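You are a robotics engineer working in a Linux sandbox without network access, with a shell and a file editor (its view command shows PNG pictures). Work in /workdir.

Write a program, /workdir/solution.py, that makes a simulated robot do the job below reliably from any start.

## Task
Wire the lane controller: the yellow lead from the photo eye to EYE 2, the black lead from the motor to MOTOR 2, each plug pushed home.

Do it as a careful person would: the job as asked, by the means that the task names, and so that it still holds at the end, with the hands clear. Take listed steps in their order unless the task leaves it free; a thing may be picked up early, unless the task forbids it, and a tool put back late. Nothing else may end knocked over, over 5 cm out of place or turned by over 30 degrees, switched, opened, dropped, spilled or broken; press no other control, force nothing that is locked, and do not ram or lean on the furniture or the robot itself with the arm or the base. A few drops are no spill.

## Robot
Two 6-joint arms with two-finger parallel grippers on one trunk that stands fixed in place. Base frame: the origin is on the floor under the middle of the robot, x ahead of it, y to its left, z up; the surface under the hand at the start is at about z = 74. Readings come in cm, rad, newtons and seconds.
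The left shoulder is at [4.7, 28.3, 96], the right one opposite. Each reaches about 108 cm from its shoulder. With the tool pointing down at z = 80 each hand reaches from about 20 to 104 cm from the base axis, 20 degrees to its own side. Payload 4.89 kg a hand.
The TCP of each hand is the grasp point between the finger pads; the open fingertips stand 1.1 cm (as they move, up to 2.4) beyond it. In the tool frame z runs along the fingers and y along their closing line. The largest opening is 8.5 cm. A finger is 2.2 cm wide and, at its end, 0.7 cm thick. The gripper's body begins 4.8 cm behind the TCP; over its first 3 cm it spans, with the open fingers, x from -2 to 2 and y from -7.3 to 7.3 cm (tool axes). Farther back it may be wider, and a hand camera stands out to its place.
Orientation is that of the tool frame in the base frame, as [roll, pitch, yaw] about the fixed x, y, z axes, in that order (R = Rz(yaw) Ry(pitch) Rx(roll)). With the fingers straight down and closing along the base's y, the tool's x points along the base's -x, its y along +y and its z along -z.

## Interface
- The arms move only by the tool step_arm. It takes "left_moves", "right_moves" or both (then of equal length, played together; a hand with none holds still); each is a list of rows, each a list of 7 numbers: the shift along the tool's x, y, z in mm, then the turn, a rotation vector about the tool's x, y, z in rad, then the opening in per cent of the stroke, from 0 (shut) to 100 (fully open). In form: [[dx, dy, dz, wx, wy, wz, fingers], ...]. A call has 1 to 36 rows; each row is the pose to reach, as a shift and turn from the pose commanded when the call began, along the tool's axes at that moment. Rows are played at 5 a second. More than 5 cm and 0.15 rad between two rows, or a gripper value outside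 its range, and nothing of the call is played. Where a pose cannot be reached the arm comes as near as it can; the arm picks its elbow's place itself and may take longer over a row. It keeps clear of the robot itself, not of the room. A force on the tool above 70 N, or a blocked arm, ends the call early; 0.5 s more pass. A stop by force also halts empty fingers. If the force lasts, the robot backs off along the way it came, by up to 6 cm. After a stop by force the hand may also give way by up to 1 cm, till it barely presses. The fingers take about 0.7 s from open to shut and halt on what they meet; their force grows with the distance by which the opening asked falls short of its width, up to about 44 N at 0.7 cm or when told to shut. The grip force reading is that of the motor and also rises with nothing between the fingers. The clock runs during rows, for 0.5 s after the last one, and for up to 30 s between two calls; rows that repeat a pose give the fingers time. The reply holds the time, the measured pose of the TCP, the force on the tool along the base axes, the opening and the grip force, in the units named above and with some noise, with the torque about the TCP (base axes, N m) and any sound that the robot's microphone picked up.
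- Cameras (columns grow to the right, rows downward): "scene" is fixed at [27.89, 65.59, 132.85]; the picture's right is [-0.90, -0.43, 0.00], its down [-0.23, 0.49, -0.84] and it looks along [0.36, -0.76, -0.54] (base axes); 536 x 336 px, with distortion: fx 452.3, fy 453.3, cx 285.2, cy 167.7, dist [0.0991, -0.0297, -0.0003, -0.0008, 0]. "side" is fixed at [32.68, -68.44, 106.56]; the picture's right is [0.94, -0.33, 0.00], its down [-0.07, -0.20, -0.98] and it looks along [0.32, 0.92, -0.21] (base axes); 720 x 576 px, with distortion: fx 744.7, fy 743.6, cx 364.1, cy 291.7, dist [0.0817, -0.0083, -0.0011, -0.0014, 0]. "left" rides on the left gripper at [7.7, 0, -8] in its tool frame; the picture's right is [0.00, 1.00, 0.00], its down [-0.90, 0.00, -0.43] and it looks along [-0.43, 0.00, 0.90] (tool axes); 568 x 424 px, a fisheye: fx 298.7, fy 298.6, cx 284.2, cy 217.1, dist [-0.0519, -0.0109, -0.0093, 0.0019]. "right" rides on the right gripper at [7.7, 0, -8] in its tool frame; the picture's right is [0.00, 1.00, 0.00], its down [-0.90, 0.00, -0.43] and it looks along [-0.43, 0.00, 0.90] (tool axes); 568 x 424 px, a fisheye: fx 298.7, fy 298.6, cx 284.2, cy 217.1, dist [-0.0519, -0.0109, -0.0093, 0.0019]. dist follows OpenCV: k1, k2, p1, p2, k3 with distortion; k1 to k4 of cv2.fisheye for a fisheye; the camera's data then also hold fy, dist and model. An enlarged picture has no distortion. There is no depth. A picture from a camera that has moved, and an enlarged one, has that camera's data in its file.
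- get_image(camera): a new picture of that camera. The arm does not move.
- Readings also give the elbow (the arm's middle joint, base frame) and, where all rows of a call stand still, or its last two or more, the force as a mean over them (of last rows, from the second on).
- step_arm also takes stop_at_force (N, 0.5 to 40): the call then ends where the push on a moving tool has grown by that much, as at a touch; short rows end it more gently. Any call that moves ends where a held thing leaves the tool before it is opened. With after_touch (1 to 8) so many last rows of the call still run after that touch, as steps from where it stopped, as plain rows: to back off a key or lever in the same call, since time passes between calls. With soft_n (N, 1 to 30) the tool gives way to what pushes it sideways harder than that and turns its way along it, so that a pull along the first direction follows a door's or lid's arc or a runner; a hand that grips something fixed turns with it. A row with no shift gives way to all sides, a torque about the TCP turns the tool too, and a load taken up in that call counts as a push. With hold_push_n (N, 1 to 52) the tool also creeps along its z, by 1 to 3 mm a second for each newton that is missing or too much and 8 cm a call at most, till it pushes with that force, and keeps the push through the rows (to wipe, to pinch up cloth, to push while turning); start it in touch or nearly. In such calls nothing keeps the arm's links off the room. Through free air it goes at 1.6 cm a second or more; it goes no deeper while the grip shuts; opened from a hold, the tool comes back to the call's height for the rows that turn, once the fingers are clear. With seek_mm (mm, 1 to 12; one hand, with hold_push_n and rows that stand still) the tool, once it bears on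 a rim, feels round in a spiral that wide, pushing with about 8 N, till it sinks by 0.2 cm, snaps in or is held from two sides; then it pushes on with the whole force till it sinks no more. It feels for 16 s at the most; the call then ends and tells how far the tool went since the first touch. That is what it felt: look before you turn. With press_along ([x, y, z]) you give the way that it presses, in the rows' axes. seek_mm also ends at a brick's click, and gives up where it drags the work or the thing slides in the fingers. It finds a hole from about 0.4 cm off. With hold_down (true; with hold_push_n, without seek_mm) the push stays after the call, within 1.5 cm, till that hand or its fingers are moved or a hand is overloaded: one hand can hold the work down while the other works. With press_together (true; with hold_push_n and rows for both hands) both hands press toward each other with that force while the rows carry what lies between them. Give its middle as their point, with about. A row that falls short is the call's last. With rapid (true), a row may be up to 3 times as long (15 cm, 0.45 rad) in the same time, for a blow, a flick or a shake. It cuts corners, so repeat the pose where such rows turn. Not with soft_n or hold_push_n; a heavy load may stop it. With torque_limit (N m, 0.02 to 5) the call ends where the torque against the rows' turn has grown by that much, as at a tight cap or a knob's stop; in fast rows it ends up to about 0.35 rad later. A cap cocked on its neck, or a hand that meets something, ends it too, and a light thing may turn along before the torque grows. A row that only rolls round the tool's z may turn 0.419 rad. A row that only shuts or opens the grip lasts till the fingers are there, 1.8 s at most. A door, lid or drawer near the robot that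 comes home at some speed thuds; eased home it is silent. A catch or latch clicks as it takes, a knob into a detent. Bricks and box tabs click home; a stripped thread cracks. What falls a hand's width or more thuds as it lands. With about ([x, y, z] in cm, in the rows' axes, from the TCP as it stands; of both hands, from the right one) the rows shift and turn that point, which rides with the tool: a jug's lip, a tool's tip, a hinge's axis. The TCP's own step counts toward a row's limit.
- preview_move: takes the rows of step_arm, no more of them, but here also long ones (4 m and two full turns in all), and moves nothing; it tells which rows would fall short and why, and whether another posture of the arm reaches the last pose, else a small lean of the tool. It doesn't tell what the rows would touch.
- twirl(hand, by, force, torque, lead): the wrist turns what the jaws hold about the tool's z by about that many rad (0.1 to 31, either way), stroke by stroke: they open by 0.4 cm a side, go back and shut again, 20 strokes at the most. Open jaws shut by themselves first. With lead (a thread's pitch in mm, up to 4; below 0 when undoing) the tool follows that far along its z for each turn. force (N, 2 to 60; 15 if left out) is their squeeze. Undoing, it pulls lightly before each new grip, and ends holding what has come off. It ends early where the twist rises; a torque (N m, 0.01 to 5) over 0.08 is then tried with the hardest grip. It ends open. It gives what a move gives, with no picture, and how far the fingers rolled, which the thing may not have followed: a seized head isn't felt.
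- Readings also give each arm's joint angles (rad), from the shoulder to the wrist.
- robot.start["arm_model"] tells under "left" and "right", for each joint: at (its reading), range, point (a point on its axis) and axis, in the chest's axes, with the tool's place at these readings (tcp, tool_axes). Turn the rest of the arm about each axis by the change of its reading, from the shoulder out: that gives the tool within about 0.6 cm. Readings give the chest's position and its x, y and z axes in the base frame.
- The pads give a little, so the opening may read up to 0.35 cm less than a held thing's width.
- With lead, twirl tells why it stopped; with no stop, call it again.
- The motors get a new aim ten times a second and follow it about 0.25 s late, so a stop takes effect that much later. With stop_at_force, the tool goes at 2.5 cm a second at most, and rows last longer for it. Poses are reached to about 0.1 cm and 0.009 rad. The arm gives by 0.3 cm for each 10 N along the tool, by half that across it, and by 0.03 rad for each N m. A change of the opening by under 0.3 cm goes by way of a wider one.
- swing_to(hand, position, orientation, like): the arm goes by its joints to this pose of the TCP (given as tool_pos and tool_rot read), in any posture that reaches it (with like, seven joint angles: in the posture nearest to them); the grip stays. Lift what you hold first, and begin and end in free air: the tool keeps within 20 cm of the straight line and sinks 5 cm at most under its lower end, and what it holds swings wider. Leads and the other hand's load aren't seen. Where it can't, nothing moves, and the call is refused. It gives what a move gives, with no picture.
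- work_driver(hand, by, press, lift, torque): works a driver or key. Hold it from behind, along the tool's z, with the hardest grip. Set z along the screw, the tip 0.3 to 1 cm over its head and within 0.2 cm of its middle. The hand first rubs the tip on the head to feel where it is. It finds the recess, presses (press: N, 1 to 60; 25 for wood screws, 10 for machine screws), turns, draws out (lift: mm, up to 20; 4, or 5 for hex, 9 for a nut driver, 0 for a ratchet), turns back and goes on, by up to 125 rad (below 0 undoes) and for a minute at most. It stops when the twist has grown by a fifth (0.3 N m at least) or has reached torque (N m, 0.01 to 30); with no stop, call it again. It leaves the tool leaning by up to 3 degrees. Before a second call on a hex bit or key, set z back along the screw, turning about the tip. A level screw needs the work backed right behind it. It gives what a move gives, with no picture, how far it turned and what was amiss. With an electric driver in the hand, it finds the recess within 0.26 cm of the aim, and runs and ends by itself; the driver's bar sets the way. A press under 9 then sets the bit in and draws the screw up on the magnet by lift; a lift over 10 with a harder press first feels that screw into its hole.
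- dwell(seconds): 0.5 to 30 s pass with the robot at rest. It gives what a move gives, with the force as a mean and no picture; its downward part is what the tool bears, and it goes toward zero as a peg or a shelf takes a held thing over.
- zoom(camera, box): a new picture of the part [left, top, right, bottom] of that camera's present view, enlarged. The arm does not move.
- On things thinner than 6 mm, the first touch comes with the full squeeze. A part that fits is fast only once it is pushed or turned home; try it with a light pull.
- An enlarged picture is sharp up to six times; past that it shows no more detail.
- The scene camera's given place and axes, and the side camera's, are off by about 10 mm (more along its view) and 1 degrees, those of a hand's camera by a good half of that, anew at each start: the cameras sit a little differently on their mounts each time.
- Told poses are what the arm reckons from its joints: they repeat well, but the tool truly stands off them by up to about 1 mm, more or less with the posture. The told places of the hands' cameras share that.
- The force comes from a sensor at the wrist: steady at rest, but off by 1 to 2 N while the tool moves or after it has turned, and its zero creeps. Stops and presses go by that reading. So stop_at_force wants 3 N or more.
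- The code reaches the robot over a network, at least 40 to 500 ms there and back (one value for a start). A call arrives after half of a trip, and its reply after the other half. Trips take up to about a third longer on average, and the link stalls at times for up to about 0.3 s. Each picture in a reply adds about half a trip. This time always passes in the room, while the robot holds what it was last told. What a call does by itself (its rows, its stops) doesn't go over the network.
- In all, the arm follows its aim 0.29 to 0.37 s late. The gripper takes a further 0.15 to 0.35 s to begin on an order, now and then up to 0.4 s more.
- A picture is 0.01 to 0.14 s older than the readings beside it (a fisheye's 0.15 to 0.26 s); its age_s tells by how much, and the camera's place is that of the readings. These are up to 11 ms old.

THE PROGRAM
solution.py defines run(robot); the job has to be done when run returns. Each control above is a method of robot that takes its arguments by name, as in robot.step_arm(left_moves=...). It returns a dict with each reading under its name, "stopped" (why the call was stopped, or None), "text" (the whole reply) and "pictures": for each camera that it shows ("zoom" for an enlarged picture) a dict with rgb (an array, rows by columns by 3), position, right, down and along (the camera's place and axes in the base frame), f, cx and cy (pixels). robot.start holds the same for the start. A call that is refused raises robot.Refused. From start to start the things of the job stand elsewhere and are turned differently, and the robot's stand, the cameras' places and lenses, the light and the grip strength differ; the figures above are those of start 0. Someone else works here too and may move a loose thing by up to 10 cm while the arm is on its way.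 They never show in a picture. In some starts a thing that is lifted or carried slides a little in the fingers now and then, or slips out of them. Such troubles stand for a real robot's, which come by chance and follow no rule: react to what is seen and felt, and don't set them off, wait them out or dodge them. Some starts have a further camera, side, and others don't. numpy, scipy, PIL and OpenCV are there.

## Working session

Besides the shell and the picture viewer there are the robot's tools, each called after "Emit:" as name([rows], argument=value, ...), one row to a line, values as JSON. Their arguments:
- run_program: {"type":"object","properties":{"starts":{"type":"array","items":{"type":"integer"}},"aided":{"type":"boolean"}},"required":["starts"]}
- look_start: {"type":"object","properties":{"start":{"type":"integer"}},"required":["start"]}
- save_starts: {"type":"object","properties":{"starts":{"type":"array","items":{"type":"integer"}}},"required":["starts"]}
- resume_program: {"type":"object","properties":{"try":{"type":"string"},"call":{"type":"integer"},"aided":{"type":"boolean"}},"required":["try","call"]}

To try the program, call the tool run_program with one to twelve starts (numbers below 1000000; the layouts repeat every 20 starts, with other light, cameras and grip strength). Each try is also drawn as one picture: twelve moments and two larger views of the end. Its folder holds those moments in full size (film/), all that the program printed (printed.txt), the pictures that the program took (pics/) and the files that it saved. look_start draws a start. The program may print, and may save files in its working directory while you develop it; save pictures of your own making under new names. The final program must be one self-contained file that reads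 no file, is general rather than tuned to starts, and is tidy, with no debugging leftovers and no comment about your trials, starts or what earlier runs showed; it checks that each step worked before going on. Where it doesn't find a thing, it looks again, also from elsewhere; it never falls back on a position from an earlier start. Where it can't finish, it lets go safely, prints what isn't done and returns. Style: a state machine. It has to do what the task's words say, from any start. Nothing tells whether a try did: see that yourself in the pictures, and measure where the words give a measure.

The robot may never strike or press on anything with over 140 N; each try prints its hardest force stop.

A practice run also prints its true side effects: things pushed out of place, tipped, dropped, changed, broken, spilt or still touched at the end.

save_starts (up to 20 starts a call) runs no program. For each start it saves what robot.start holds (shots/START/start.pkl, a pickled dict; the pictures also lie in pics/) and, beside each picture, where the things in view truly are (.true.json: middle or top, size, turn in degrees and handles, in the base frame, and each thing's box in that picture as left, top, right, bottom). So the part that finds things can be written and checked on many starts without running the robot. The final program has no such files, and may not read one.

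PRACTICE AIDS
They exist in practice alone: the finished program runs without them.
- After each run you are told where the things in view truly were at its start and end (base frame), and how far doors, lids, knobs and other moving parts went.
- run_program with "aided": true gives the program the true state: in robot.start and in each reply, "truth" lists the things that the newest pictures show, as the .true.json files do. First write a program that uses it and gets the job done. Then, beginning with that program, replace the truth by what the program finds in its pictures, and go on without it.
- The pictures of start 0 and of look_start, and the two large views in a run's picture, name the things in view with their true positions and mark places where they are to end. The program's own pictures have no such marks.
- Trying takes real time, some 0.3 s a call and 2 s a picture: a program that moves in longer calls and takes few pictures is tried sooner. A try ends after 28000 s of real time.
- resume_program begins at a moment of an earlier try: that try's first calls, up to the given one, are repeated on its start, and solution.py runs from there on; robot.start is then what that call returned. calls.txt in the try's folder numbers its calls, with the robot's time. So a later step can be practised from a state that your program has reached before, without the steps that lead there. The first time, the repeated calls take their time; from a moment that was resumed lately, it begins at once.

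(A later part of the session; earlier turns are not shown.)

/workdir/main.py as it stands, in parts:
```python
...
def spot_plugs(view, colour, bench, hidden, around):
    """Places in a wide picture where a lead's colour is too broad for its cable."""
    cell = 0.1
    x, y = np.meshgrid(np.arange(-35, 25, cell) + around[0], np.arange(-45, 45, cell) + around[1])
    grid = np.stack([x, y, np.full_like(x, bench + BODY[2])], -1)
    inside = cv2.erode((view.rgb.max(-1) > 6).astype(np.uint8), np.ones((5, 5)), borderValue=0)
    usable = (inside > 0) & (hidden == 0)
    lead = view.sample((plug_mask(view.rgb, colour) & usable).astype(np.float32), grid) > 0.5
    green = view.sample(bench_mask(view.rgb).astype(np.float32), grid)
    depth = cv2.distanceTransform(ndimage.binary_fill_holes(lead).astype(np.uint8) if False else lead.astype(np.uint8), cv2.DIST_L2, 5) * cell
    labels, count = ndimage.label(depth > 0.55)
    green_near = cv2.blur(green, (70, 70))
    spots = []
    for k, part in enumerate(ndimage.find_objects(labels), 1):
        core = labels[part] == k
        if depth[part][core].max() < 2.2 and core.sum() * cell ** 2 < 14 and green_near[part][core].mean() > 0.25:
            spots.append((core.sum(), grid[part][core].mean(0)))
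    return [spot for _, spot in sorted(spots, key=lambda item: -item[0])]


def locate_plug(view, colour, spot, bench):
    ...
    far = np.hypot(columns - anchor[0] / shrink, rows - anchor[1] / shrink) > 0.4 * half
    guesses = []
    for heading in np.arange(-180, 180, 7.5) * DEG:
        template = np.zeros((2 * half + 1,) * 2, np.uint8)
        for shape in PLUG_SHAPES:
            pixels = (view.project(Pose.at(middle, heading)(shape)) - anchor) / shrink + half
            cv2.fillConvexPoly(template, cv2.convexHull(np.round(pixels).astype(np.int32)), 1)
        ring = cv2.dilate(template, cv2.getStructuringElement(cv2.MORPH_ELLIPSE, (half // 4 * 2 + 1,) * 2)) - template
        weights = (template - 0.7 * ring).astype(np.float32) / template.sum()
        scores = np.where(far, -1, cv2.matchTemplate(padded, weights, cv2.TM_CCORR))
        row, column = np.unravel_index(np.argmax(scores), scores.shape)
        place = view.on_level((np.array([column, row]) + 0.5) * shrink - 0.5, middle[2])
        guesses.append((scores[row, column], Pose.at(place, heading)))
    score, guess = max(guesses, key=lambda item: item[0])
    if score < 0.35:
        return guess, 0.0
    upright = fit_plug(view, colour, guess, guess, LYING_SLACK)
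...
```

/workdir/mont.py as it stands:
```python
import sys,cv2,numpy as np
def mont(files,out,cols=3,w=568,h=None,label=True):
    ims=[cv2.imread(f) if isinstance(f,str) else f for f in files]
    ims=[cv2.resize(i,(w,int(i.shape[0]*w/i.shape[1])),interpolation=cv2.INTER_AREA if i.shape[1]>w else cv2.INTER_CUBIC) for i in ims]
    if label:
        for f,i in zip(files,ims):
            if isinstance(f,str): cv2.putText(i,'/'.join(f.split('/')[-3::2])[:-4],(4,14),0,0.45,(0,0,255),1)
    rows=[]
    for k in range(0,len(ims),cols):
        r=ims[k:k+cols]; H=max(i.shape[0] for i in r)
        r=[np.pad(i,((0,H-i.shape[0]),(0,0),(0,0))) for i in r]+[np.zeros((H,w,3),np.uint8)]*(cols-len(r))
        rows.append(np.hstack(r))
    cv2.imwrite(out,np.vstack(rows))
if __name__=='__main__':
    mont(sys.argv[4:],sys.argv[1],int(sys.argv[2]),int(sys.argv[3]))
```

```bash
        self.mount = self.aim.inv() @ self.lens.pose
        self.trim = Pose()

    def reading(self, name):
        return np.array(self.reply[f"{self.side}_{name}"], float)

    def pose(self):
        return Pose(self.reading("tool_pos"), Rotation.from_euler("xyz", self.reading("tool_rot")).as_matrix())

    def heard(self, sound):
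        return any(line.startswith("heard") and sound in line for line in self.reply["text"].splitlines())

    def play(self, poses, **options):
        """One call through these poses; tells whether it ran to its end."""
        rows = []
        for pose in poses:
            twist = (self.aim.inv() @ pose).twist()
            rows.append([float(v) for v in (*twist[:3] * 10, *twist[3:], 100 * self.opening / STROKE)])
        self.reply = self.robot.step_arm(**{f"{self.side}_moves": rows}, **options)
        self.aim = self.pose() if self.reply["stopped"] else poses[-1]
        return not self.reply["stopped"]

    def move(self, *stations, step=3.5, turn=0.12, **options):
        """Go through the stations in free air; tells whether the last was reached."""
        poses = []
        for station in stations:
            poses += between(poses[-1] if poses else self.aim, station, step, turn)
        poses += poses[-1:]
        for k in range(0, len(poses), 36):
            if not self.play(poses[k:k + 36], **options):
                return False
        miss = (self.aim.inv() @ self.pose()).twist()
        if np.linalg.norm(miss[:3]) > 0.3 or np.linalg.norm(miss[3:]) > 0.03:
            self.aim = self.pose()
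            return False
        return True

    def set_fingers(self, opening):
        self.opening = opening
        self.play([self.aim] * 6)

    def look(self):
        picture = self.robot.get_image(camera=self.side)["pictures"][self.side]
        return View(picture, camera_pose(picture) @ self.trim)

    def zoom(self, point, radius):
        """An enlarged picture of what lies within radius of a point."""
        camera = self.pose() @ self.mount @ self.trim
        size = np.array(self.lens.rgb.shape[1::-1])
        half = int(np.clip(self.lens.focal[0] * radius / np.linalg.norm(point - camera.p), 47, 150))
        u, v = np.clip(self.lens.project(point, camera), half, size - half).astype(int).tolist()
        picture = self.robot.zoom(camera=self.side, box=[u - half, v - half, u + half, v + half])["pictures"]["zoom"]
        return View(picture, camera_pose(picture) @ self.trim)

    def facing(self, point, heading, tilt, distance):
        """Tool pose from which the camera looks at a point."""
        camera = tool_at([0, 0, 0], heading, tilt) @ self.mount
        return tool_at(point - distance * camera.R[:, 2] - camera.p, heading, tilt)


# ---------------------------------------------------------------- the job

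class GiveUp(Exception):
    """The step in hand cannot be done."""


class Wiring:
    """The state machine: each state is a method that returns the next one."""

    NAMES = {"yellow": ("the photo eye", "EYE"), "black": ("the motor", "MOTOR")}
    MAX_ROUNDS = 10

    def __init__(self, robot):
        self.robot = robot
        self.hands = {"yellow": Hand(robot, "left"), "black": Hand(robot, "right")}
        self.bench = BENCH_GUESS
        self.device, self.ports = {}, {}
        self.targets, self.abandoned, self.rounds = {}, [], {}
        self.colour, self.socket = "yellow", None
        self.plug = None
        self.held = None
        self.misses = 0
        self.inspections = 0

    @property
    def hand(self):
        return self.hands[self.colour]

    def run(self):
        state = self.survey
        while state:
            try:
                state = state()
            except (GiveUp, self.robot.Refused) as reason:
                print(f"gave up in {state.__name__}: {reason}")
                state = self.recover if self.socket and self.socket not in self.abandoned else self.finish

    # ---- the room

    def housings(self):
        """Boxes round the photo eye, the controller and the motor."""
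        eye, motor = self.device["yellow"].frame, self.device["black"].frame
        left = max((s.frame for s in self.ports["yellow"]), key=lambda frame: frame.p[1])
        right = min((s.frame for s in self.ports["black"]), key=lambda frame: frame.p[1])
        foot = -SOCKET_HEIGHT
        return [Box(eye, [0, -1.8, foot], [5.2, 1.8, 7.3]),
                Box(left, [0, -12.0, foot], [9.0, 3.7, 3.7]), Box(right, [0, -3.4, foot], [9.0, 12.0, 3.7]),
                Box(motor, [0, -3.6, foot], [7.2, 3.6, 4.2]), Box(motor, [2.8, -0.7, 4.0], [4.3, 0.7, 6.8]),
                Box(motor, [0.2, -14.5, foot], [7.0, -3.6, 3.4])]

    def seated_plugs(self):
        return [Box(socket.frame, [-4.4, -1.0, -0.9], [0, 1.0, 0.9])
                for pair in self.targets.values() for socket in pair if socket.plugged]

    def clearance(self, tools, points):
        """Least distance from points that ride with the tool to anything that stands on the bench."""
        boxes = self.housings() + self.seated_plugs()
        return min(box.distance(tool(points)).min() for tool in tools for box in boxes)

    def travel(self, goal):
        """Take the empty hand to a pose, over the housings if they are in the straight way."""
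        hand = self.hand
        points = gripper_points(STROKE)
        way = between(hand.aim, goal, 2.0, 0.15)
        ends = self.clearance([hand.aim, goal], points)
        if self.clearance(way, points) >= min(1.5, ends - 0.05):
            return hand.move(goal)
        high = self.bench + 17
        return hand.move(hand.aim.shifted(UP * max(0, high - hand.aim.p[2])),
                         goal.shifted(UP * max(0, high - goal.p[2])), goal)

    def park(self, hand):
        """Raise a hand and take it aside."""
        rest = tool_at([50, 38 * hand.sign, self.bench + 28], 0, 0)
        if np.linalg.norm(hand.aim.p - rest.p) > 1:
            hand.move(hand.aim.shifted(UP * max(0, self.bench + 18 - hand.aim.p[2])), rest)

    def use(self, colour):
        self.colour = colour
        for other in self.hands.values():
            if other is not self.hand:
                self.park(other)

    # ---- states: getting to know the sockets

    def survey(self):
        """Find, for each lead, the lone socket of its device and the pair on the controller."""
        for colour in ("black", "yellow"):
            self.use(colour)
            hand = self.hand
            for x, y, height, tilt in [(58, 14, 21, 25), (68, 14, 19, 25), (48, 14, 19, 25), (62, 26, 19, 25),
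                                       (62, 2, 19, 25), (76, 12, 19, 20), (42, 16, 22, 10), (55, -12, 21, 25)]:
                hand.move(tool_at([x, y * hand.sign, self.bench + height], 0, tilt * DEG))
                seen = [s for s in find_plates(hand.look(), self.bench + SOCKET_HEIGHT) if s.colour == colour]
                if self.sort_out(seen):
                    break
            else:
                raise GiveUp(f"the sockets for the {colour} lead were not found")
        return self.choose

    def sort_out(self, seen):
        """Take three plates in a row, two of them close together, for this lead's sockets."""
        for a, b in itertools.combinations(seen, 2):
            row = b.frame.p - a.frame.p
            row *= np.sign(row[1])
            if not 3.5 < np.linalg.norm(row) < 8.5 or abs(row[0]) > 0.8 * row[1]:
                continue
            lone = [s for s in seen if 8.5 < min(np.linalg.norm(s.frame.p - t.frame.p) for t in (a, b)) < 35]
            if len(lone) == 1:
                span = lone[0].frame.p - (a.frame.p + b.frame.p) / 2
                for socket in (a, b, lone[0]):
                    socket.frame = Pose.at(socket.frame.p, -np.arctan(span[0] / span[1]))
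                self.device[self.colour], self.ports[self.colour] = lone[0], [a, b]
                return True
        return False

    def sight(self, socket):
        """Trace a socket's plate from where the hand stands, and read its label."""
        view = self.hand.zoom(socket.frame.p + UP * 0.8, 3.8)
        near = [s for s in find_plates(view, socket.frame.p[2], socket.frame.heading)
                if s.colour == socket.colour and np.linalg.norm(s.frame.p - socket.frame.p) < 2.5]
        corners = trace_plate(view, near[0].frame) if near else None
        return [] if corners is None else [(socket, view, corners)]

    def measure(self):
        """See this lead's sockets from several sides, calibrate the camera and read the labels."""
        hand, device, ports = self.hand, self.device[self.colour], self.ports[self.colour]
        sockets, sightings = ports + [device], []
        for nearer in (0, 1.5, -2.5):
            for group, heading, tilt, distance in [(ports, 0, 32, 20), (ports, -40, 10, 24), (ports, 40, 10, 24),
                                                   ([device], 30, 22, 24), ([device], -30, 22, 24)]:
                middle = np.mean([s.frame.p for s in group], axis=0)
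                self.travel(hand.facing(middle, group[0].frame.heading + (heading * hand.sign + 4 * nearer) * DEG,
                                        tilt * DEG, distance - nearer))
                for socket in group:
                    sightings += self.sight(socket)
            if min(sum(s is socket for s, _, _ in sightings) for socket in sockets) < 2:
                continue
            trim, frames, misfit = adjust(sightings, sockets)
            if misfit.max() > 4:
                sightings = [s for s, error in zip(sightings, misfit) if error < max(4, 0.6 * misfit.max())]
                trim, frames, misfit = adjust(sightings, sockets)
            if misfit.max() > 4:
                continue
            hand.trim = trim
            for socket, frame in zip(sockets, frames):
                socket.frame = frame
            votes = [[read_digit(View(view.picture, camera_pose(view.picture) @ trim), port.frame)
                      for s, view, _ in sightings if s is port] for port in ports]
            twos = [v.count(2) - v.count(1) for v in votes]
            if twos[0] != twos[1]:
                port = ports[int(np.argmax(twos))]
                device.name, port.name = self.NAMES[self.colour][0], self.NAMES[self.colour][1] + " 2"
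                self.targets[self.colour] = [device, port]
                for socket in (device, port):
                    print(f"socket of {socket.name} at {socket.frame.p.round(2)}, "
                          f"heading {socket.frame.heading / DEG:.1f} deg")
                return self.choose
        raise GiveUp(f"the sockets for the {self.colour} lead could not be measured and read")

    def choose(self):
        """Pick the next socket to fill, in the task's order."""
        self.socket = None
        for colour in ("yellow", "black"):
            if colour not in self.targets:
                self.use(colour)
                return self.measure
            for socket in self.targets[colour]:
                if not socket.plugged and socket not in self.abandoned:
                    self.use(colour)
                    self.socket = socket
                    self.bench = socket.frame.p[2] - SOCKET_HEIGHT
                    return self.find
        return self.inspect

    # ---- states: one plug

    def count_round(self):
        self.rounds[self.socket] = self.rounds.get(self.socket, 0) + 1
        if self.rounds[self.socket] > self.MAX_ROUNDS:
            raise GiveUp("too many tries")

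    def loose_plugs(self, wanted):
        """The loose plugs of this lead that are seen from where the hand stands."""
        hand = self.hand
        view = hand.look()
        in_the_way = self.housings() + self.seated_plugs() + finger_boxes(hand.pose(), hand.opening)
        hidden = cv2.dilate(view.cover([box.points(3.0) for box in in_the_way]), np.ones((5, 5)))
        plugs = []
        for spot in spot_plugs(view, self.colour, self.bench, hidden, self.socket.frame.p)[:5]:
            if len(plugs) < wanted and all(np.linalg.norm(spot - plug.p) > 1.5 for plug in plugs):
                plug, support = locate_plug(hand.zoom(spot, 5.5), self.colour, spot, self.bench)
                if support > 0.5:
                    plugs.append(plug)
        return plugs

    def find(self):
        """Look for the plug that goes into this socket."""
        self.count_round()
        hand, socket = self.hand, self.socket
        other = next(s for s in self.targets[self.colour] if s is not socket)
        wanted = 1 if other.plugged else 2
        middle = Pose((socket.frame.p + other.frame.p) / 2, socket.frame.R)
        hand.opening = STROKE
        plugs = []
        for back, aside, height in [(16, -3, 24), (6, -3, 20), (28, -3, 24), (12, -16, 22), (12, 12, 22), (0, -3, 20)]:
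            self.travel(tool_at(middle([-back, aside * hand.sign, height - SOCKET_HEIGHT]), middle.heading, 0))
            seen = self.loose_plugs(wanted)
            plugs = (seen + [p for p in plugs if all(np.linalg.norm(p.p - s.p) > 1.5 for s in seen)])[:wanted]
            if len(plugs) == wanted:
                break
        if not plugs:
            print(f"no loose {self.colour} plug in sight")
            return self.check
        toward = socket.frame.p - other.frame.p
        self.plug = max(plugs, key=lambda plug: plug.p @ toward)
        print(f"{self.colour} plug for {socket.name} at {self.plug.p.round(2)}, heading {self.plug.heading / DEG:.0f} deg")
        return self.grasp

    def plan_grasp(self, plug):
        """Tool pose and opening with which the plug can be taken from above, or None."""
        level = Pose.at(plug.p, plug.heading)
        for tilt, opening in itertools.product(np.array([15, 22, 29, 8, 0, -10, -20]) * DEG, (3.2, 2.6)):
            tool = level @ grip_for(tilt)
            way = [tool @ Pose([0, 0, -back]) for back in (0, 1.5, 3, 4.5)]
            if self.clearance(way, gripper_points(opening)) > 0.25:
                return tool, opening
        return None

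    def grasp(self):
        """Go over the plug, make sure that it still lies there, and take it."""
        hand = self.hand
        plan = self.plan_grasp(self.plug)
        if plan is None:
            raise GiveUp("no room to take the plug")
        tool, hand.opening = plan
        self.travel(tool @ Pose([0, 0, -4.5]))
        plug, support = fit_plug(hand.zoom(self.plug.p, 3.6), self.colour, self.plug, self.plug,
                                 np.array([0.3, 0.3, 0.15, 3 * DEG, 3 * DEG, 5 * DEG]))
        if support < 0.45:
            print("the plug is not where it was")
            return self.find
        self.plug = plug
        tool, hand.opening = self.plan_grasp(plug) or plan
        hand.move(tool @ Pose([0, 0, -2.5]), tool, stop_at_force=6)
        hand.set_fingers(0)
        width = float(hand.reading("width"))
        if not 1.4 < width < 2.0:
            print(f"the fingers closed to {width:.2f} cm, which is not the plug")
            self.let_go()
            return self.find
        self.held = hand.pose().inv() @ plug
        self.held = Pose(self.held.p * [1, 0, 1], self.held.R)
        self.misses = 0
        return self.carry

    def holding(self):
        return 1.3 < self.hand.reading("width") < 2.1

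    def let_go(self):
        hand = self.hand
        hand.set_fingers(3.2)
        self.held = None
        hand.move(hand.aim @ Pose([0, 0, -5.5]), step=1.5)

    def lost(self):
        print("the plug left the fingers")
        self.hand.move(self.hand.aim.shifted(UP * 4))
        self.held = None
        return self.find

    def staging(self):
        return self.socket.seat(TIP_LENGTH[self.colour] + STAGING_GAP)

    def carry(self):
        """Lift the plug and bring it in front of its socket."""
        hand, goal = self.hand, self.staging()
        start, grip = hand.aim @ self.held, self.held.inv()
        points = np.vstack([gripper_points(1.8), self.held(Box(Pose(), [-2.7, -0.9, -0.8], [2.8, 0.9, 0.8]).points())])
        local = self.socket.frame.inv()(start.p)
        ways = []
        for lift in (0, 3, 6, 10):
            raised = start.shifted(UP * (goal.p[2] + lift - start.p[2]))
            backed = raised.shifted(self.socket.frame.R[:, 0] * min(0, -STAGING_GAP - local[0]))
            stations = [raised, backed, goal.shifted(UP * lift), goal]
            way = [pose @ grip for a, b in zip(stations, stations[1:]) for pose in between(a, b, 1.5, 0.15)]
            room = self.clearance(way, points)
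            ways.append((min(room, 1.0, self.clearance([raised @ grip], points)) - 0.01 * lift, stations))
        stations = max(ways, key=lambda way: way[0])[1]
        hand.move(*[station @ grip for station in stations], step=1.6, turn=0.1)
        return self.align if self.holding() else self.lost

    def align(self):
        """See how the plug sits in the fingers."""
        hand = self.hand
        tool = hand.pose()
        expected = tool @ self.held
        view = hand.zoom(expected([-0.4, 0, 0]), 2.9)
        pads = view.cover([box.points(3.0) for box in finger_boxes(tool, 1.7)[:4]]) if self.colour == "black" else None
        plug, support = locate_held(view, self.colour, expected, pads)
        if support < 0.45:
            print("the plug is not seen well in the fingers")
            return self.set_down
        self.held = tool.inv() @ plug
        return self.insert

    def insert(self):
        """Line the tip up with the hole and push until the plug goes no further."""
        hand, socket, tip = self.hand, self.socket, TIP_LENGTH[self.colour]
        grip = self.held.inv()
        sideways, upward = [(0, 0), (0, 0), (0, 0.25), (0, -0.25), (0.25, 0), (-0.25, 0)][self.misses]
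        front = socket.seat(tip + 0.4) @ Pose([0, sideways, upward]) @ grip
        hand.move(socket.seat(tip + 2.5) @ grip, front, step=1.2, turn=0.05, stop_at_force=12)
        if not self.holding():
            return self.lost
        return self.push

    def push(self):
        hand, socket, tip = self.hand, self.socket, TIP_LENGTH[self.colour]
        inward = socket.frame.R[:, 0]
        gap, snapped, force = tip + 0.4, False, 0.0
        for _ in range(10):
            limit = 16.0 if gap > tip - 0.3 else 26.0
            advance = max(0.1, (limit - force) * ARM_GIVE)
            hand.play(between(hand.aim, hand.aim.shifted(inward * advance), 0.15, 0.1) + [hand.aim.shifted(inward * advance)] * 2)
            snapped = (snapped or hand.heard("snap")) and not hand.heard("pop")
            force = -hand.reading("contact_force") @ inward
            before, gap = gap, (socket.seat().p - (hand.pose() @ self.held).p) @ inward
            if before - gap < 0.04 and force > limit - 4 or gap < -0.6 or not self.holding():
                break
        print(f"pushed with {force:.0f} N to {gap:.2f} cm from home" + (", and it snapped in" if snapped else ""))
        if snapped or gap < tip - 0.45:
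            hand.play([hand.aim.shifted(-inward * max(0.0, force - 2) * ARM_GIVE)] * 2)
            self.let_go()
            return self.check
        self.misses += 1
        hand.move(hand.aim.shifted(-inward * (STAGING_GAP + 0.5)), step=1.2)
        if not self.holding():
            return self.lost
        return self.align if self.misses < 6 else self.set_down

    def set_down(self):
        """Lay the plug on the bench in front of its socket, to take it anew."""
        hand = self.hand
        rest = self.staging().shifted(UP * (BODY[2] + 0.1 - SOCKET_HEIGHT))
        hand.move(rest @ grip_for(GRIP_TILT), step=0.5, stop_at_force=4)
        self.let_go()
        return self.find

    def gap_of(self, socket):
        """How far the plug in a socket stands short of home, as the camera sees it; None if there is none."""
        view = self.hand.zoom(socket.seat(0.4).p, 3.8)
        strength = edge_strength(view, socket.colour)
        start = max((socket.seat(gap) for gap in np.arange(0, 1.3, 0.1)), key=strength)
        plug, support = fit_plug(view, socket.colour, start, start, SEATED_SLACK)
        return (socket.seat().p - plug.p) @ socket.frame.R[:, 0] if support > 0.35 else None

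    def check(self):
        """Look at the socket: is the plug home?"""
        hand, socket = self.hand, self.socket
        self.travel(socket.seat() @ grip_for(GRIP_TILT) @ Pose([0, 0, -5.5]))
        gap = self.gap_of(socket)
        if gap is None:
            print(f"no plug in {socket.name}")
            return self.find
        print(f"the plug in {socket.name} stands {gap:.2f} cm from home")
        if gap < 0.2:
            socket.plugged = True
            return self.choose
        return self.regrip

    def regrip(self):
        """Take hold of a plug that is only partly in."""
        self.count_round()
        hand, socket = self.hand, self.socket
        plug = socket.seat(self.gap_of(socket) or 0.0)
        hand.opening = 3.2
        tool = plug @ grip_for(GRIP_TILT)
        hand.move(tool @ Pose([0, 0, -4]), tool, stop_at_force=6)
        hand.set_fingers(0)
        self.held = hand.pose().inv() @ plug
        return self.push

    # ---- states: the end

    def inspect(self):
        return self.finish

    def recover(self):
        self.abandoned.append(self.socket)
        if self.held:
            self.set_down()
        return self.choose

    def finish(self):
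        for hand in self.hands.values():
            self.park(hand)
        for colour, (device, port) in self.NAMES.items():
            done = [s.name for s in self.targets.get(colour, []) if s.plugged]
            for name in (device, port + " 2"):
                print(f"{colour} plug in {name}: " + ("home" if name in done else "NOT DONE"))


def run(robot):
    Wiring(robot).run()
E
cat > footer.py <<'E'


# ======== development wrapper
import pickle as _pk, time as _time
_N=[0]; _LOG=[]; _R=[None]
def _draw(view,pose,tag,hidden=None):
    im=view.picture['rgb'][...,::-1].copy(); im=(255*(im/255.)**0.75).astype(np.uint8)
    if hidden is not None: im[hidden>0]//=2
    _,px,_n=plug_outline(view,pose,hidden)
    for u,v in px: cv2.circle(im,(int(round(u*8)),int(round(v*8))),8,(0,0,255),-1,cv2.LINE_AA,3)
    cv2.putText(im,tag,(5,22),0,0.7,(255,255,255),2); _N[0]+=1
    cv2.imwrite('dbg_%03d.jpg'%_N[0],im)
def _fmt(p): return '%s rpy %s'%(p.p.round(2),Rotation.from_matrix(p.R).as_euler('xyz',degrees=True).round(1))
def _truth(p):
    T=[t for t in (_R[0].truth or []) if 'plug' in t['name']]
    if not T: return ''
    t=min(T,key=lambda t:np.linalg.norm(np.array(t['centre'])-p.p)); c=np.array(t['centre'])
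    return ' | true %s yaw %s tilt %s ft %s err %s'%(t['centre'],t['yaw']+90,t['tilt'],t['foot_top_z'],(p([0.05 if 'yellow' in t['name'] else -0.125,0,0])-c).round(2))
_depth=[0]
def _wrap(name):
    f=globals()[name]
    def g(view,colour,*a,**k):
        _depth[0]+=1; t=_time.process_time()
        try: r=f(view,colour,*a,**k)
        finally: _depth[0]-=1
        if _depth[0]==0:
            hid=a[1] if name=='locate_held' else None
            _draw(view,r[0],'%d %s %.2f'%(_N[0]+1,name,r[1]),hid)
            ex=''
            if name=='locate_held':
                d=(a[0].inv()@r[0]).twist(); ex=' d %s %s'%(d[:3].round(2),np.degrees(d[3:]).round(1))
            print('   #%d %s %s sup %.2f%s%s (%.1fs)'%(_N[0],name,_fmt(r[0]),r[1],ex,_truth(r[0]),_time.process_time()-t))
            _LOG.append((name,_N[0],view.picture,(view.pose.p,view.pose.R),colour,[(x.p,x.R) if isinstance(x,Pose) else x for x in a],(r[0].p,r[0].R),r[1],_R[0].truth))
        return r
    globals()[name]=g
for _n in('fit_plug','locate_plug','locate_held'): _wrap(_n)
_adj=adjust
def adjust(s,k):
    r=_adj(s,k); t=r[0].twist(); print('   adjust trim',t[:3].round(2),np.degrees(t[3:]).round(2),'misfit',r[2].round(1)); return r
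_rd=read_digit
def read_digit(v,f):
    r=_rd(v,f); print('   digit',f.p[1].round(1),r,end=';'); return r
class _Rob:
    def __init__(s,r): s.r=r; s.start=r.start; s.Refused=r.Refused; s.truth=r.start.get('truth'); s.n=0; s.t=0
    def __getattr__(s,n):
        def f(**k):
            r=getattr(s.r,n)(**k); s.n+=1; s.truth=r.get('truth',s.truth); s.t=r.get('time',s.t)
            if n=='step_arm':
                h='left' if 'left_moves' in k else 'right'
                ex=[l for l in r['text'].split('\n') if not l.startswith(('left','right','chest','time'))]
                F=np.array(r[h+'_contact_force'])
                if r['stopped'] or ex or np.linalg.norm(F)>4: print('   call',s.n,h,r[h+'_tool_pos'],'F',F,'w',r[h+'_width'],r['stopped'],ex)
            return r
        return f
def _state(name):
    f=getattr(Wiring,name)
    def g(self):
        print('[%s] call %d t %.0f'%(name,_R[0].n,_R[0].t),flush=True); return f(self)
    g.__name__=name; setattr(Wiring,name,g)
for _n in 'survey measure find grasp carry align insert push set_down check regrip inspect recover finish lost unroll drag'.split():
    if hasattr(Wiring,_n): _state(_n)
def run(robot):
    np.set_printoptions(suppress=True,linewidth=200)
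    _N[0]=0; _LOG.clear(); _R[0]=_Rob(robot)
    try: Wiring(_R[0]).run()
    finally: _pk.dump(_LOG,open('fits.pkl','wb'))
E
cat main.py footer.py > solution.py; python3 -c "
from main import *
import pickle,time
for s in range(20):
    d=pickle.load(open(f'shots/{s}/start.pkl','rb'))
    for h,col in (('left','yellow'),('right','black')):
        p=d['pictures'][h]; v=View(p,camera_pose(p))
        print(s,h,[(k.colour[0],k.frame.p[:2].round(1).tolist()) for k in sorted(find_plates(v,78),key=lambda k:-k.frame.p[1])])
"
```

```text
0 left [('y', [73.2, 28.9]), ('y', [73.2, 13.9]), ('y', [73.2, 8.4]), ('b', [73.2, 2.5]), ('b', [73.2, -3.8]), ('b', [73.2, -20.0])]
0 right [('y', [74.9, 15.1]), ('y', [74.9, 9.4]), ('b', [74.8, -3.3]), ('b', [74.8, -19.7])]
1 left [('y', [74.5, 28.6]), ('y', [74.6, 13.8]), ('y', [74.7, 8.3]), ('b', [74.7, 2.4]), ('b', [74.7, -3.8])]
1 right [('y', [73.9, 13.3]), ('y', [73.9, 7.8]), ('b', [73.9, 1.9]), ('b', [73.8, -4.4]), ('b', [73.7, -20.3])]
2 left [('y', [83.4, 23.6]), ('y', [83.4, 3.4]), ('b', [83.4, -2.5]), ('b', [83.3, -8.7])]
2 right [('y', [83.2, 8.6]), ('y', [83.2, 3.1]), ('b', [83.2, -2.9]), ('b', [83.4, -25.4])]
3 left [('y', [83.6, 34.8]), ('y', [83.6, 20.0]), ('y', [83.8, 14.5]), ('b', [84.0, -13.7])]
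3 right [('y', [84.1, 17.8]), ('y', [84.1, 12.3]), ('b', [84.1, 6.3]), ('b', [84.1, 0.1]), ('b', [84.1, -16.1])]
4 left [('y', [73.3, 33.9])]
4 right [('y', [72.9, 17.9]), ('y', [72.9, 12.6]), ('b', [72.9, 6.7]), ('b', [72.8, 0.5]), ('b', [72.8, -15.5])]
5 left [('y', [78.9, 18.1]), ('y', [79.0, -2.8]), ('b', [79.0, -8.9]), ('b', [79.0, -15.3])]
5 right [('y', [77.7, 5.3]), ('y', [77.7, -0.4]), ('b', [77.9, -6.5]), ('b', [78.0, -12.9]), ('b', [78.4, -29.5])]
6 left [('y', [74.8, 28.1]), ('y', [74.7, 13.0])]
6 right [('y', [73.8, 13.8]), ('y', [73.8, 8.3]), ('b', [74.0, -4.0]), ('b', [74.1, -20.4])]
7 left [('y', [75.4, 19.0]), ('y', [75.4, 3.9]), ('y', [75.3, -1.6]), ('b', [75.3, -7.7]), ('b', [75.2, -13.8])]
7 right [('b', [73.4, -8.5]), ('b', [73.5, -14.6]), ('b', [73.7, -30.3])]
8 left [('y', [79.5, 23.6]), ('y', [79.7, 8.4]), ('b', [79.8, -9.6])]
8 right [('y', [79.3, 8.8]), ('y', [79.3, 3.4]), ('b', [79.4, -2.5]), ('b', [79.5, -8.8]), ('b', [79.6, -24.9])]
9 left [('y', [84.5, 28.4]), ('y', [84.5, 13.2]), ('y', [84.4, 7.6]), ('b', [84.4, 1.5]), ('b', [84.4, -21.5])]
9 right [('y', [83.2, 12.9]), ('y', [83.1, 7.6]), ('b', [83.0, 1.7]), ('b', [82.9, -20.0])]
10 left [('y', [74.9, 29.1]), ('y', [75.1, 13.9]), ('y', [75.1, 8.4]), ('b', [75.2, 2.3])]
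10 right [('y', [74.6, 14.9]), ('y', [74.5, 9.3]), ('b', [74.5, 3.2]), ('b', [74.4, -3.2]), ('b', [74.2, -19.6])]
11 left [('y', [78.9, 23.6]), ('y', [78.8, 8.2]), ('y', [78.8, 2.5])]
11 right [('y', [78.2, 10.6]), ('y', [78.2, 5.0]), ('b', [78.2, -1.1]), ('b', [78.2, -7.5]), ('b', [78.3, -23.7])]
12 left [('y', [78.9, 23.5]), ('y', [78.9, 8.5]), ('y', [79.0, 2.9]), ('b', [79.0, -3.1]), ('b', [79.1, -9.5]), ('b', [79.1, -25.9])]
12 right [('y', [79.0, 24.6]), ('y', [79.1, 9.5]), ('b', [79.1, -8.8]), ('b', [79.3, -25.4])]
13 left [('y', [84.2, 23.8]), ('y', [84.3, 9.4]), ('y', [84.4, 4.0]), ('b', [84.4, -1.8]), ('b', [84.5, -7.8]), ('b', [84.7, -23.5])]
13 right [('y', [83.6, 8.4]), ('y', [83.6, 2.9]), ('b', [83.6, -3.0]), ('b', [83.6, -25.5])]
14 left [('y', [72.7, 33.1]), ('y', [72.5, 18.5]), ('y', [72.5, 13.2]), ('b', [72.4, 7.3]), ('b', [72.3, 1.2])]
14 right [('y', [73.8, 19.7]), ('y', [73.8, 14.2]), ('b', [73.9, 8.1]), ('b', [73.9, 1.7]), ('b', [74.1, -14.6])]
15 left [('y', [78.8, 23.6]), ('y', [78.8, 8.4]), ('y', [78.7, 2.8]), ('b', [78.7, -3.3]), ('b', [78.7, -9.7])]
15 right [('y', [79.0, 8.8]), ('y', [79.0, 3.3]), ('b', [79.0, -2.7]), ('b', [79.0, -9.0]), ('b', [79.0, -25.1])]
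16 left [('y', [79.4, 22.9]), ('y', [79.5, 7.4]), ('b', [79.5, -11.2]), ('b', [79.5, -28.2])]
16 right [('y', [79.3, 9.7]), ('y', [79.2, 4.0]), ('b', [79.1, -2.3]), ('b', [79.1, -9.0]), ('b', [78.8, -25.9])]
17 left [('y', [73.9, 29.5]), ('y', [74.1, 14.5]), ('y', [74.2, 9.0]), ('b', [74.2, 3.1]), ('b', [74.3, -3.3])]
17 right [('y', [73.0, 13.3]), ('y', [73.0, 7.7]), ('b', [72.9, 1.7]), ('b', [72.9, -4.6]), ('b', [73.0, -20.8])]
18 left [('y', [78.8, 34.6]), ('y', [78.8, 19.8]), ('b', [78.7, 8.4]), ('b', [78.7, 2.1]), ('b', [78.6, -13.8])]
18 right [('y', [78.3, 18.5]), ('y', [78.3, 13.0]), ('b', [78.4, -15.0])]
19 left [('y', [73.5, 19.0]), ('b', [73.6, -7.2]), ('b', [73.6, -13.3]), ('b', [73.6, -29.2])]
19 right [('y', [74.2, 4.2]), ('y', [74.2, -1.3]), ('b', [74.3, -7.4]), ('b', [74.3, -13.6]), ('b', [74.4, -29.9])]
```

Emit:
run_program(starts=[0], aided=true)

```text
start 0: the program crashed; ended at 28 s after 22 calls; force stops 0; side effects: none; picture: runs/006_start0/film.png
truly, at the start (base frame, cm): yellow lead middle [50.9, 19.0, 74.3]; yellow plug middle [63.5, 21.1, 74.8], turned -119.0 degrees; yellow plug middle [55.6, 7.1, 74.8], turned -119.0 degrees; black lead middle [57.8, -9.1, 74.3]; black plug middle [67.7, -18.1, 74.8], turned -90.0 degrees; black plug middle [67.7, -0.1, 74.8], turned -90.0 degrees
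truly, at the end (base frame, cm): yellow lead middle [50.9, 19.0, 74.3]; yellow plug middle [63.5, 21.1, 74.8], turned -119.0 degrees; yellow plug middle [55.6, 7.1, 74.8], turned -119.0 degrees; black lead middle [57.8, -9.1, 74.3]; black plug middle [67.7, -18.1, 74.8], turned -90.0 degrees; black plug middle [67.7, -0.1, 74.8], turned -90.0 degrees
[survey] call 0 t 0
[measure] call 6 t 10
   adjust trim [-0.01  0.61  0.2 ] [-0.32 -0.21  0.17] misfit [0.1 0.2 0.2 0.1 0.2 0.1 0.1 0.1]
   digit 13.9 1;   digit 13.9 1;   digit 13.9 1;   digit 8.5 2;   digit 8.5 2;   digit 8.5 2;socket of the photo eye at [74.14 28.95 78.15], heading -0.3 deg
socket of EYE 2 at [74.11  8.46 78.16], heading -0.3 deg
[find] call 19 t 24
Traceback (most recent call last):
  File "solution.py", line 1046, in run
    try: Wiring(_R[0]).run()
         ~~~~~~~~~~~~~~~~~^^
  File "solution.py", line 609, in run
    state = state()
  File "solution.py", line 1039, in g
    print('[%s] call %d t %.0f'%(name,_R[0].n,_R[0].t),flush=True); return f(self)
                                                                           ~^^^^^^
  File "solution.py", line 784, in find
    seen = self.loose_plugs(wanted)
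  File "solution.py", line 768, in loose_plugs
    plug, support = locate_plug(hand.zoom(spot, 5.5), self.colour, spot, self.bench)
                    ~~~~~~~~~~~^^^^^^^^^^^^^^^^^^^^^^^^^^^^^^^^^^^^^^^^^^^^^^^^^^^^^
  File "solution.py", line 1005, in g
    try: r=f(view,colour,*a,**k)
           ~^^^^^^^^^^^^^^^^^^^^
  File "solution.py", line 475, in locate_plug
    scores = np.where(far, -1, cv2.matchTemplate(padded, weights, cv2.TM_CCORR))
                               ~~~~~~~~~~~~~~~~~^^^^^^^^^^^^^^^^^^^^^^^^^^^^^^^
cv2.error: OpenCV(4.12.0) /io/opencv/modules/imgproc/src/templmatch.cpp:1168: error: (-215:Assertion failed) (depth == CV_8U || depth == CV_32F) && type == _templ.type() && _img.dims() <= 2 in function 'matchTemplate'
```

```bash
cd /workdir; python3 - <<'E'
s=open('main.py').read()
s=s.replace("weights = (template - 0.7 * ring).astype(np.float32) / template.sum()","weights = ((template - 0.7 * ring) / template.sum()).astype(np.float32)")
s=s.replace("ndimage.binary_fill_holes(lead).astype(np.uint8) if False else lead.astype(np.uint8)","lead.astype(np.uint8)")
open('main.py','w').write(s)
E
cat main.py footer.py > solution.py
```

```text
(no output)
```

Emit:
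run_program(starts=[0], aided=true)

```text
start 0: the program ran to its end; ended at 190 s after 116 calls; force stops 0; side effects: none; picture: runs/007_start0/film.png
truly, at the start (base frame, cm): yellow lead middle [50.9, 19.0, 74.3]; yellow plug middle [63.5, 21.1, 74.8], turned -119.0 degrees; yellow plug middle [55.6, 7.1, 74.8], turned -119.0 degrees; black lead middle [57.8, -9.1, 74.3]; black plug middle [67.7, -18.1, 74.8], turned -90.0 degrees; black plug middle [67.7, -0.1, 74.8], turned -90.0 degrees
truly, at the end (base frame, cm): yellow lead middle [63.4, 18.7, 76.4]; yellow plug middle [72.5, 29.0, 78.0], turned -90.0 degrees; yellow plug middle [72.5, 8.5, 78.0], turned -90.0 degrees; black lead middle [62.5, -11.9, 76.1]; black plug middle [72.3, -20.0, 78.0], turned -90.0 degrees; black plug middle [72.4, -3.8, 78.0], turned -90.0 degrees
0.03, 79.86] F [-9.  -1.6 -1. ] w 1.8 None ['heard: snap']
   call 89 right [72.39, -20.01, 79.86] F [-21.8  -1.    1.2] w 1.8 None []
   call 90 right [72.39, -20.01, 79.87] F [-24.8  -2.8   1.4] w 1.8 None []
pushed with 25 N to -0.16 cm from home, and it snapped in
   call 91 right [72.36, -20.01, 79.84] F [-3.9 -0.8 -2. ] w 1.8 None []
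[check] call 93 t 150
   #14 fit_plug [ 72.75 -20.    77.82] rpy [-0.4 -1.3 -0.2] sup 0.70 | true [72.3, -20.0, 78.0] yaw 0.0 tilt 89 ft [77.2, 78.9] err [ 0.32  0.   -0.18] (0.0s)
the plug in the motor stands -0.10 cm from home
[find] call 95 t 151
   #15 locate_plug [68.03 -0.22 74.64] rpy [-1.6  0.2  5.3] sup 0.82 | true [67.7, -0.2, 74.8] yaw 6.0 tilt 90 ft [74.0, 75.6] err [ 0.2  -0.03 -0.16] (0.1s)
black plug for MOTOR 2 at [68.03 -0.22 74.64], heading 5 deg
[grasp] call 98 t 153
   #16 fit_plug [68.3  -0.13 74.37] rpy [-0.1 -1.7  5.8] sup 1.00 | true [67.7, -0.2, 74.8] yaw 6.0 tilt 90 ft [74.0, 75.6] err [ 0.47  0.05 -0.43] (0.0s)
   call 101 right [67.66, -0.14, 76.51] F [0.5 0.2 0.7] w 3.17 stopped in row 3 (right hand): the force on the tool changed by as much as was asked; the commanded pose now lies on the row's line, as far along as the tool got ["stopped in row 3 (right hand): the force on the tool changed by as much as was asked; the commanded pose now lies on the row's line, as far along as the tool got"]
[carry] call 102 t 162
[align] call 103 t 165
   #17 locate_held [64.1  -3.72 77.87] rpy [-0.1  1.1  0.2] sup 1.00 d [-0.08  0.05  0.06] [-0.1  0.9  0.3] | true [63.6, -3.7, 78.2] yaw 0.0 tilt 88 ft [77.4, 79.1] err [ 0.37 -0.02 -0.33] (0.7s)
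[insert] call 104 t 165
[push] call 105 t 170
   call 107 right [71.63, -3.82, 79.83] F [-4.6  0.  -1.8] w 1.8 None []
   call 108 right [72.06, -3.8, 79.86] F [-9.5 -0.4 -0.6] w 1.8 None []
   call 109 right [72.33, -3.8, 79.87] F [-18.7  -0.9   0.5] w 1.8 None ['heard: snap']
   call 110 right [72.34, -3.8, 79.87] F [-22.4  -2.6   1.2] w 1.8 None []
pushed with 22 N to -0.20 cm from home, and it snapped in
   call 111 right [72.32, -3.81, 79.85] F [-4.7  1.2 -1.5] w 1.8 None []
[check] call 113 t 185
   #18 fit_plug [72.73 -3.77 77.83] rpy [ 0.1 -1.  -0.3] sup 0.62 | true [72.4, -3.8, 78.0] yaw 0.0 tilt 89 ft [77.2, 78.9] err [ 0.21  0.03 -0.17] (0.0s)
the plug in MOTOR 2 stands -0.10 cm from home
[inspect] call 115 t 186
[finish] call 115 t 186
yellow plug in the photo eye: home
yellow plug in EYE 2: home
black plug in the motor: home
black plug in MOTOR 2: home
```

```bash
cd /workdir; grep -v "   call" runs/007_start0/printed.txt | cut -c1-220; python3 mont.py view/a.png 6 320 runs/007_start0/dbg_*.jpg
```

```text
[survey] call 0 t 0
[measure] call 6 t 9
   adjust trim [0.02 0.6  0.02] [-0.25 -0.33  0.3 ] misfit [0.3 0.3 0.4 0.2 0.4 0.2 0.9 0.8]
   digit 14.0 1;   digit 14.0 1;   digit 14.0 1;   digit 8.4 2;   digit 8.4 2;   digit 8.4 2;socket of the photo eye at [74.14 28.93 78.1 ], heading -0.5 deg
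socket of EYE 2 at [74.14  8.42 78.09], heading -0.5 deg
[find] call 19 t 24
   #1 locate_plug [63.61 21.01 74.9 ] rpy [ -0.3  -0.1 -29.8] sup 1.00 | true [63.5, 21.1, 74.8] yaw -29.0 tilt 90 ft [74.0, 75.6] err [ 0.15 -0.11  0.1 ] (0.1s)
   #2 locate_plug [55.62  7.03 74.9 ] rpy [  0.4   0.  -29.7] sup 1.00 | true [55.6, 7.1, 74.8] yaw -29.0 tilt 90 ft [74.0, 75.6] err [ 0.06 -0.09  0.1 ] (0.1s)
yellow plug for the photo eye at [63.61 21.01 74.9 ], heading -30 deg
[grasp] call 23 t 27
   #3 fit_plug [63.49 21.13 75.02] rpy [ -0.   -0.5 -29.8] sup 1.00 | true [63.5, 21.1, 74.8] yaw -29.0 tilt 90 ft [74.0, 75.6] err [0.04 0.01 0.22] (0.0s)
[carry] call 27 t 35
[align] call 28 t 38
   #4 locate_held [63.88 28.96 78.11] rpy [ 0.5 -0.  -1.2] sup 0.69 d [ 0.03 -0.02  0.  ] [ 0.6  0.2 -0.6] | true [63.9, 29.0, 77.9] yaw -1.0 tilt 90 ft [77.1, 78.7] err [ 0.03 -0.04  0.21] (0.7s)
[insert] call 29 t 38
[push] call 30 t 43
pushed with 26 N to 0.09 cm from home, and it snapped in
[check] call 38 t 58
   #5 fit_plug [72.61 28.98 78.14] rpy [-0.1 -1.1 -0.3] sup 0.89 | true [72.5, 29.0, 78.0] yaw 0.0 tilt 90 ft [77.2, 78.8] err [ 0.16 -0.02  0.14] (0.0s)
the plug in the photo eye stands 0.03 cm from home
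[find] call 40 t 59
   #6 locate_plug [56.05  7.3  74.88] rpy [ -0.   -0.1 -58. ] sup 1.00 | true [56.0, 7.4, 74.8] yaw -58.0 tilt 90 ft [74.0, 75.6] err [ 0.08 -0.15  0.08] (0.1s)
yellow plug for EYE 2 at [56.05  7.3  74.88], heading -58 deg
[grasp] call 43 t 62
   #7 fit_plug [56.12  7.45 74.99] rpy [ -0.1  -0.7 -58. ] sup 1.00 | true [56.0, 7.4, 74.8] yaw -58.0 tilt 90 ft [74.0, 75.6] err [0.14 0.01 0.19] (0.0s)
[carry] call 47 t 71
[align] call 48 t 75
   #8 locate_held [63.86  8.53 78.06] rpy [ 0.9 -4.  -1. ] sup 0.71 d [ 0.04  0.02 -0.03] [ 1.1 -3.9 -0.6] | true [63.9, 8.5, 77.8] yaw 0.0 tilt 94 ft [76.8, 78.8] err [0.01 0.03 0.26] (0.7s)
[insert] call 49 t 75
[push] call 50 t 80
pushed with 26 N to 0.08 cm from home, and it snapped in
[check] call 58 t 95
   #9 fit_plug [72.63  8.46 78.13] rpy [-0.2 -1.5 -0.3] sup 0.94 | true [72.5, 8.5, 78.0] yaw 0.0 tilt 90 ft [77.2, 78.8] err [ 0.18 -0.04  0.13] (0.0s)
the plug in EYE 2 stands 0.01 cm from home
[measure] call 61 t 100
   adjust trim [ 0.09 -0.16  0.58] [ 0.53 -0.66  0.14] misfit [0.3 0.3 0.4 0.2 0.3 0.2 0.3 0.2]
   digit 2.5 1;   digit 2.5 1;   digit 2.5 1;   digit -3.8 2;   digit -3.8 2;   digit -3.8 2;socket of the motor at [ 74.15 -20.03  77.83], heading -0.1 deg
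socket of MOTOR 2 at [74.13 -3.77 77.84], heading -0.1 deg
[find] call 74 t 116
   #10 locate_plug [ 67.95 -18.03  74.58] rpy [-0.5  1.1 -0.4] sup 0.92 | true [67.7, -18.1, 74.8] yaw 0.0 tilt 90 ft [74.0, 75.6] err [ 0.12  0.07 -0.21] (0.1s)
   #11 locate_plug [67.95 -0.15 74.65] rpy [-2.6  0.  -0.9] sup 0.90 | true [67.7, -0.1, 74.8] yaw 0.0 tilt 90 ft [74.0, 75.6] err [ 0.12 -0.05 -0.15] (0.2s)
black plug for the motor at [ 67.95 -18.03  74.58], heading -0 deg
[grasp] call 78 t 118
   #12 fit_plug [ 68.21 -18.05  74.36] rpy [-0.1 -1.5 -0.3] sup 1.00 | true [67.7, -18.1, 74.8] yaw 0.0 tilt 90 ft [74.0, 75.6] err [ 0.39  0.05 -0.44] (0.0s)
[carry] call 82 t 128
[align] call 83 t 130
   #13 locate_held [ 64.08 -20.    77.95] rpy [ 0.4  1.  -0.6] sup 1.00 d [-0.12  0.01  0.11] [ 0.5  0.9 -0.4] | true [63.6, -20.0, 78.3] yaw -1.0 tilt 88 ft [77.4, 79.2] err [ 0.35  0.   -0.34] (0.7s)
[insert] call 84 t 130
[push] call 85 t 135
pushed with 25 N to -0.16 cm from home, and it snapped in
[check] call 93 t 150
   #14 fit_plug [ 72.75 -20.    77.82] rpy [-0.4 -1.3 -0.2] sup 0.70 | true [72.3, -20.0, 78.0] yaw 0.0 tilt 89 ft [77.2, 78.9] err [ 0.32  0.   -0.18] (0.0s)
the plug in the motor stands -0.10 cm from home
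[find] call 95 t 151
   #15 locate_plug [68.03 -0.22 74.64] rpy [-1.6  0.2  5.3] sup 0.82 | true [67.7, -0.2, 74.8] yaw 6.0 tilt 90 ft [74.0, 75.6] err [ 0.2  -0.03 -0.16] (0.1s)
black plug for MOTOR 2 at [68.03 -0.22 74.64], heading 5 deg
[grasp] call 98 t 153
   #16 fit_plug [68.3  -0.13 74.37] rpy [-0.1 -1.7  5.8] sup 1.00 | true [67.7, -0.2, 74.8] yaw 6.0 tilt 90 ft [74.0, 75.6] err [ 0.47  0.05 -0.43] (0.0s)
[carry] call 102 t 162
[align] call 103 t 165
   #17 locate_held [64.1  -3.72 77.87] rpy [-0.1  1.1  0.2] sup 1.00 d [-0.08  0.05  0.06] [-0.1  0.9  0.3] | true [63.6, -3.7, 78.2] yaw 0.0 tilt 88 ft [77.4, 79.1] err [ 0.37 -0.02 -0.33] (0.7s)
[insert] call 104 t 165
[push] call 105 t 170
pushed with 22 N to -0.20 cm from home, and it snapped in
[check] call 113 t 185
   #18 fit_plug [72.73 -3.77 77.83] rpy [ 0.1 -1.  -0.3] sup 0.62 | true [72.4, -3.8, 78.0] yaw 0.0 tilt 89 ft [77.2, 78.9] err [ 0.21  0.03 -0.17] (0.0s)
the plug in MOTOR 2 stands -0.10 cm from home
[inspect] call 115 t 186
[finish] call 115 t 186
yellow plug in the photo eye: home
yellow plug in EYE 2: home
black plug in the motor: home
black plug in MOTOR 2: home
```

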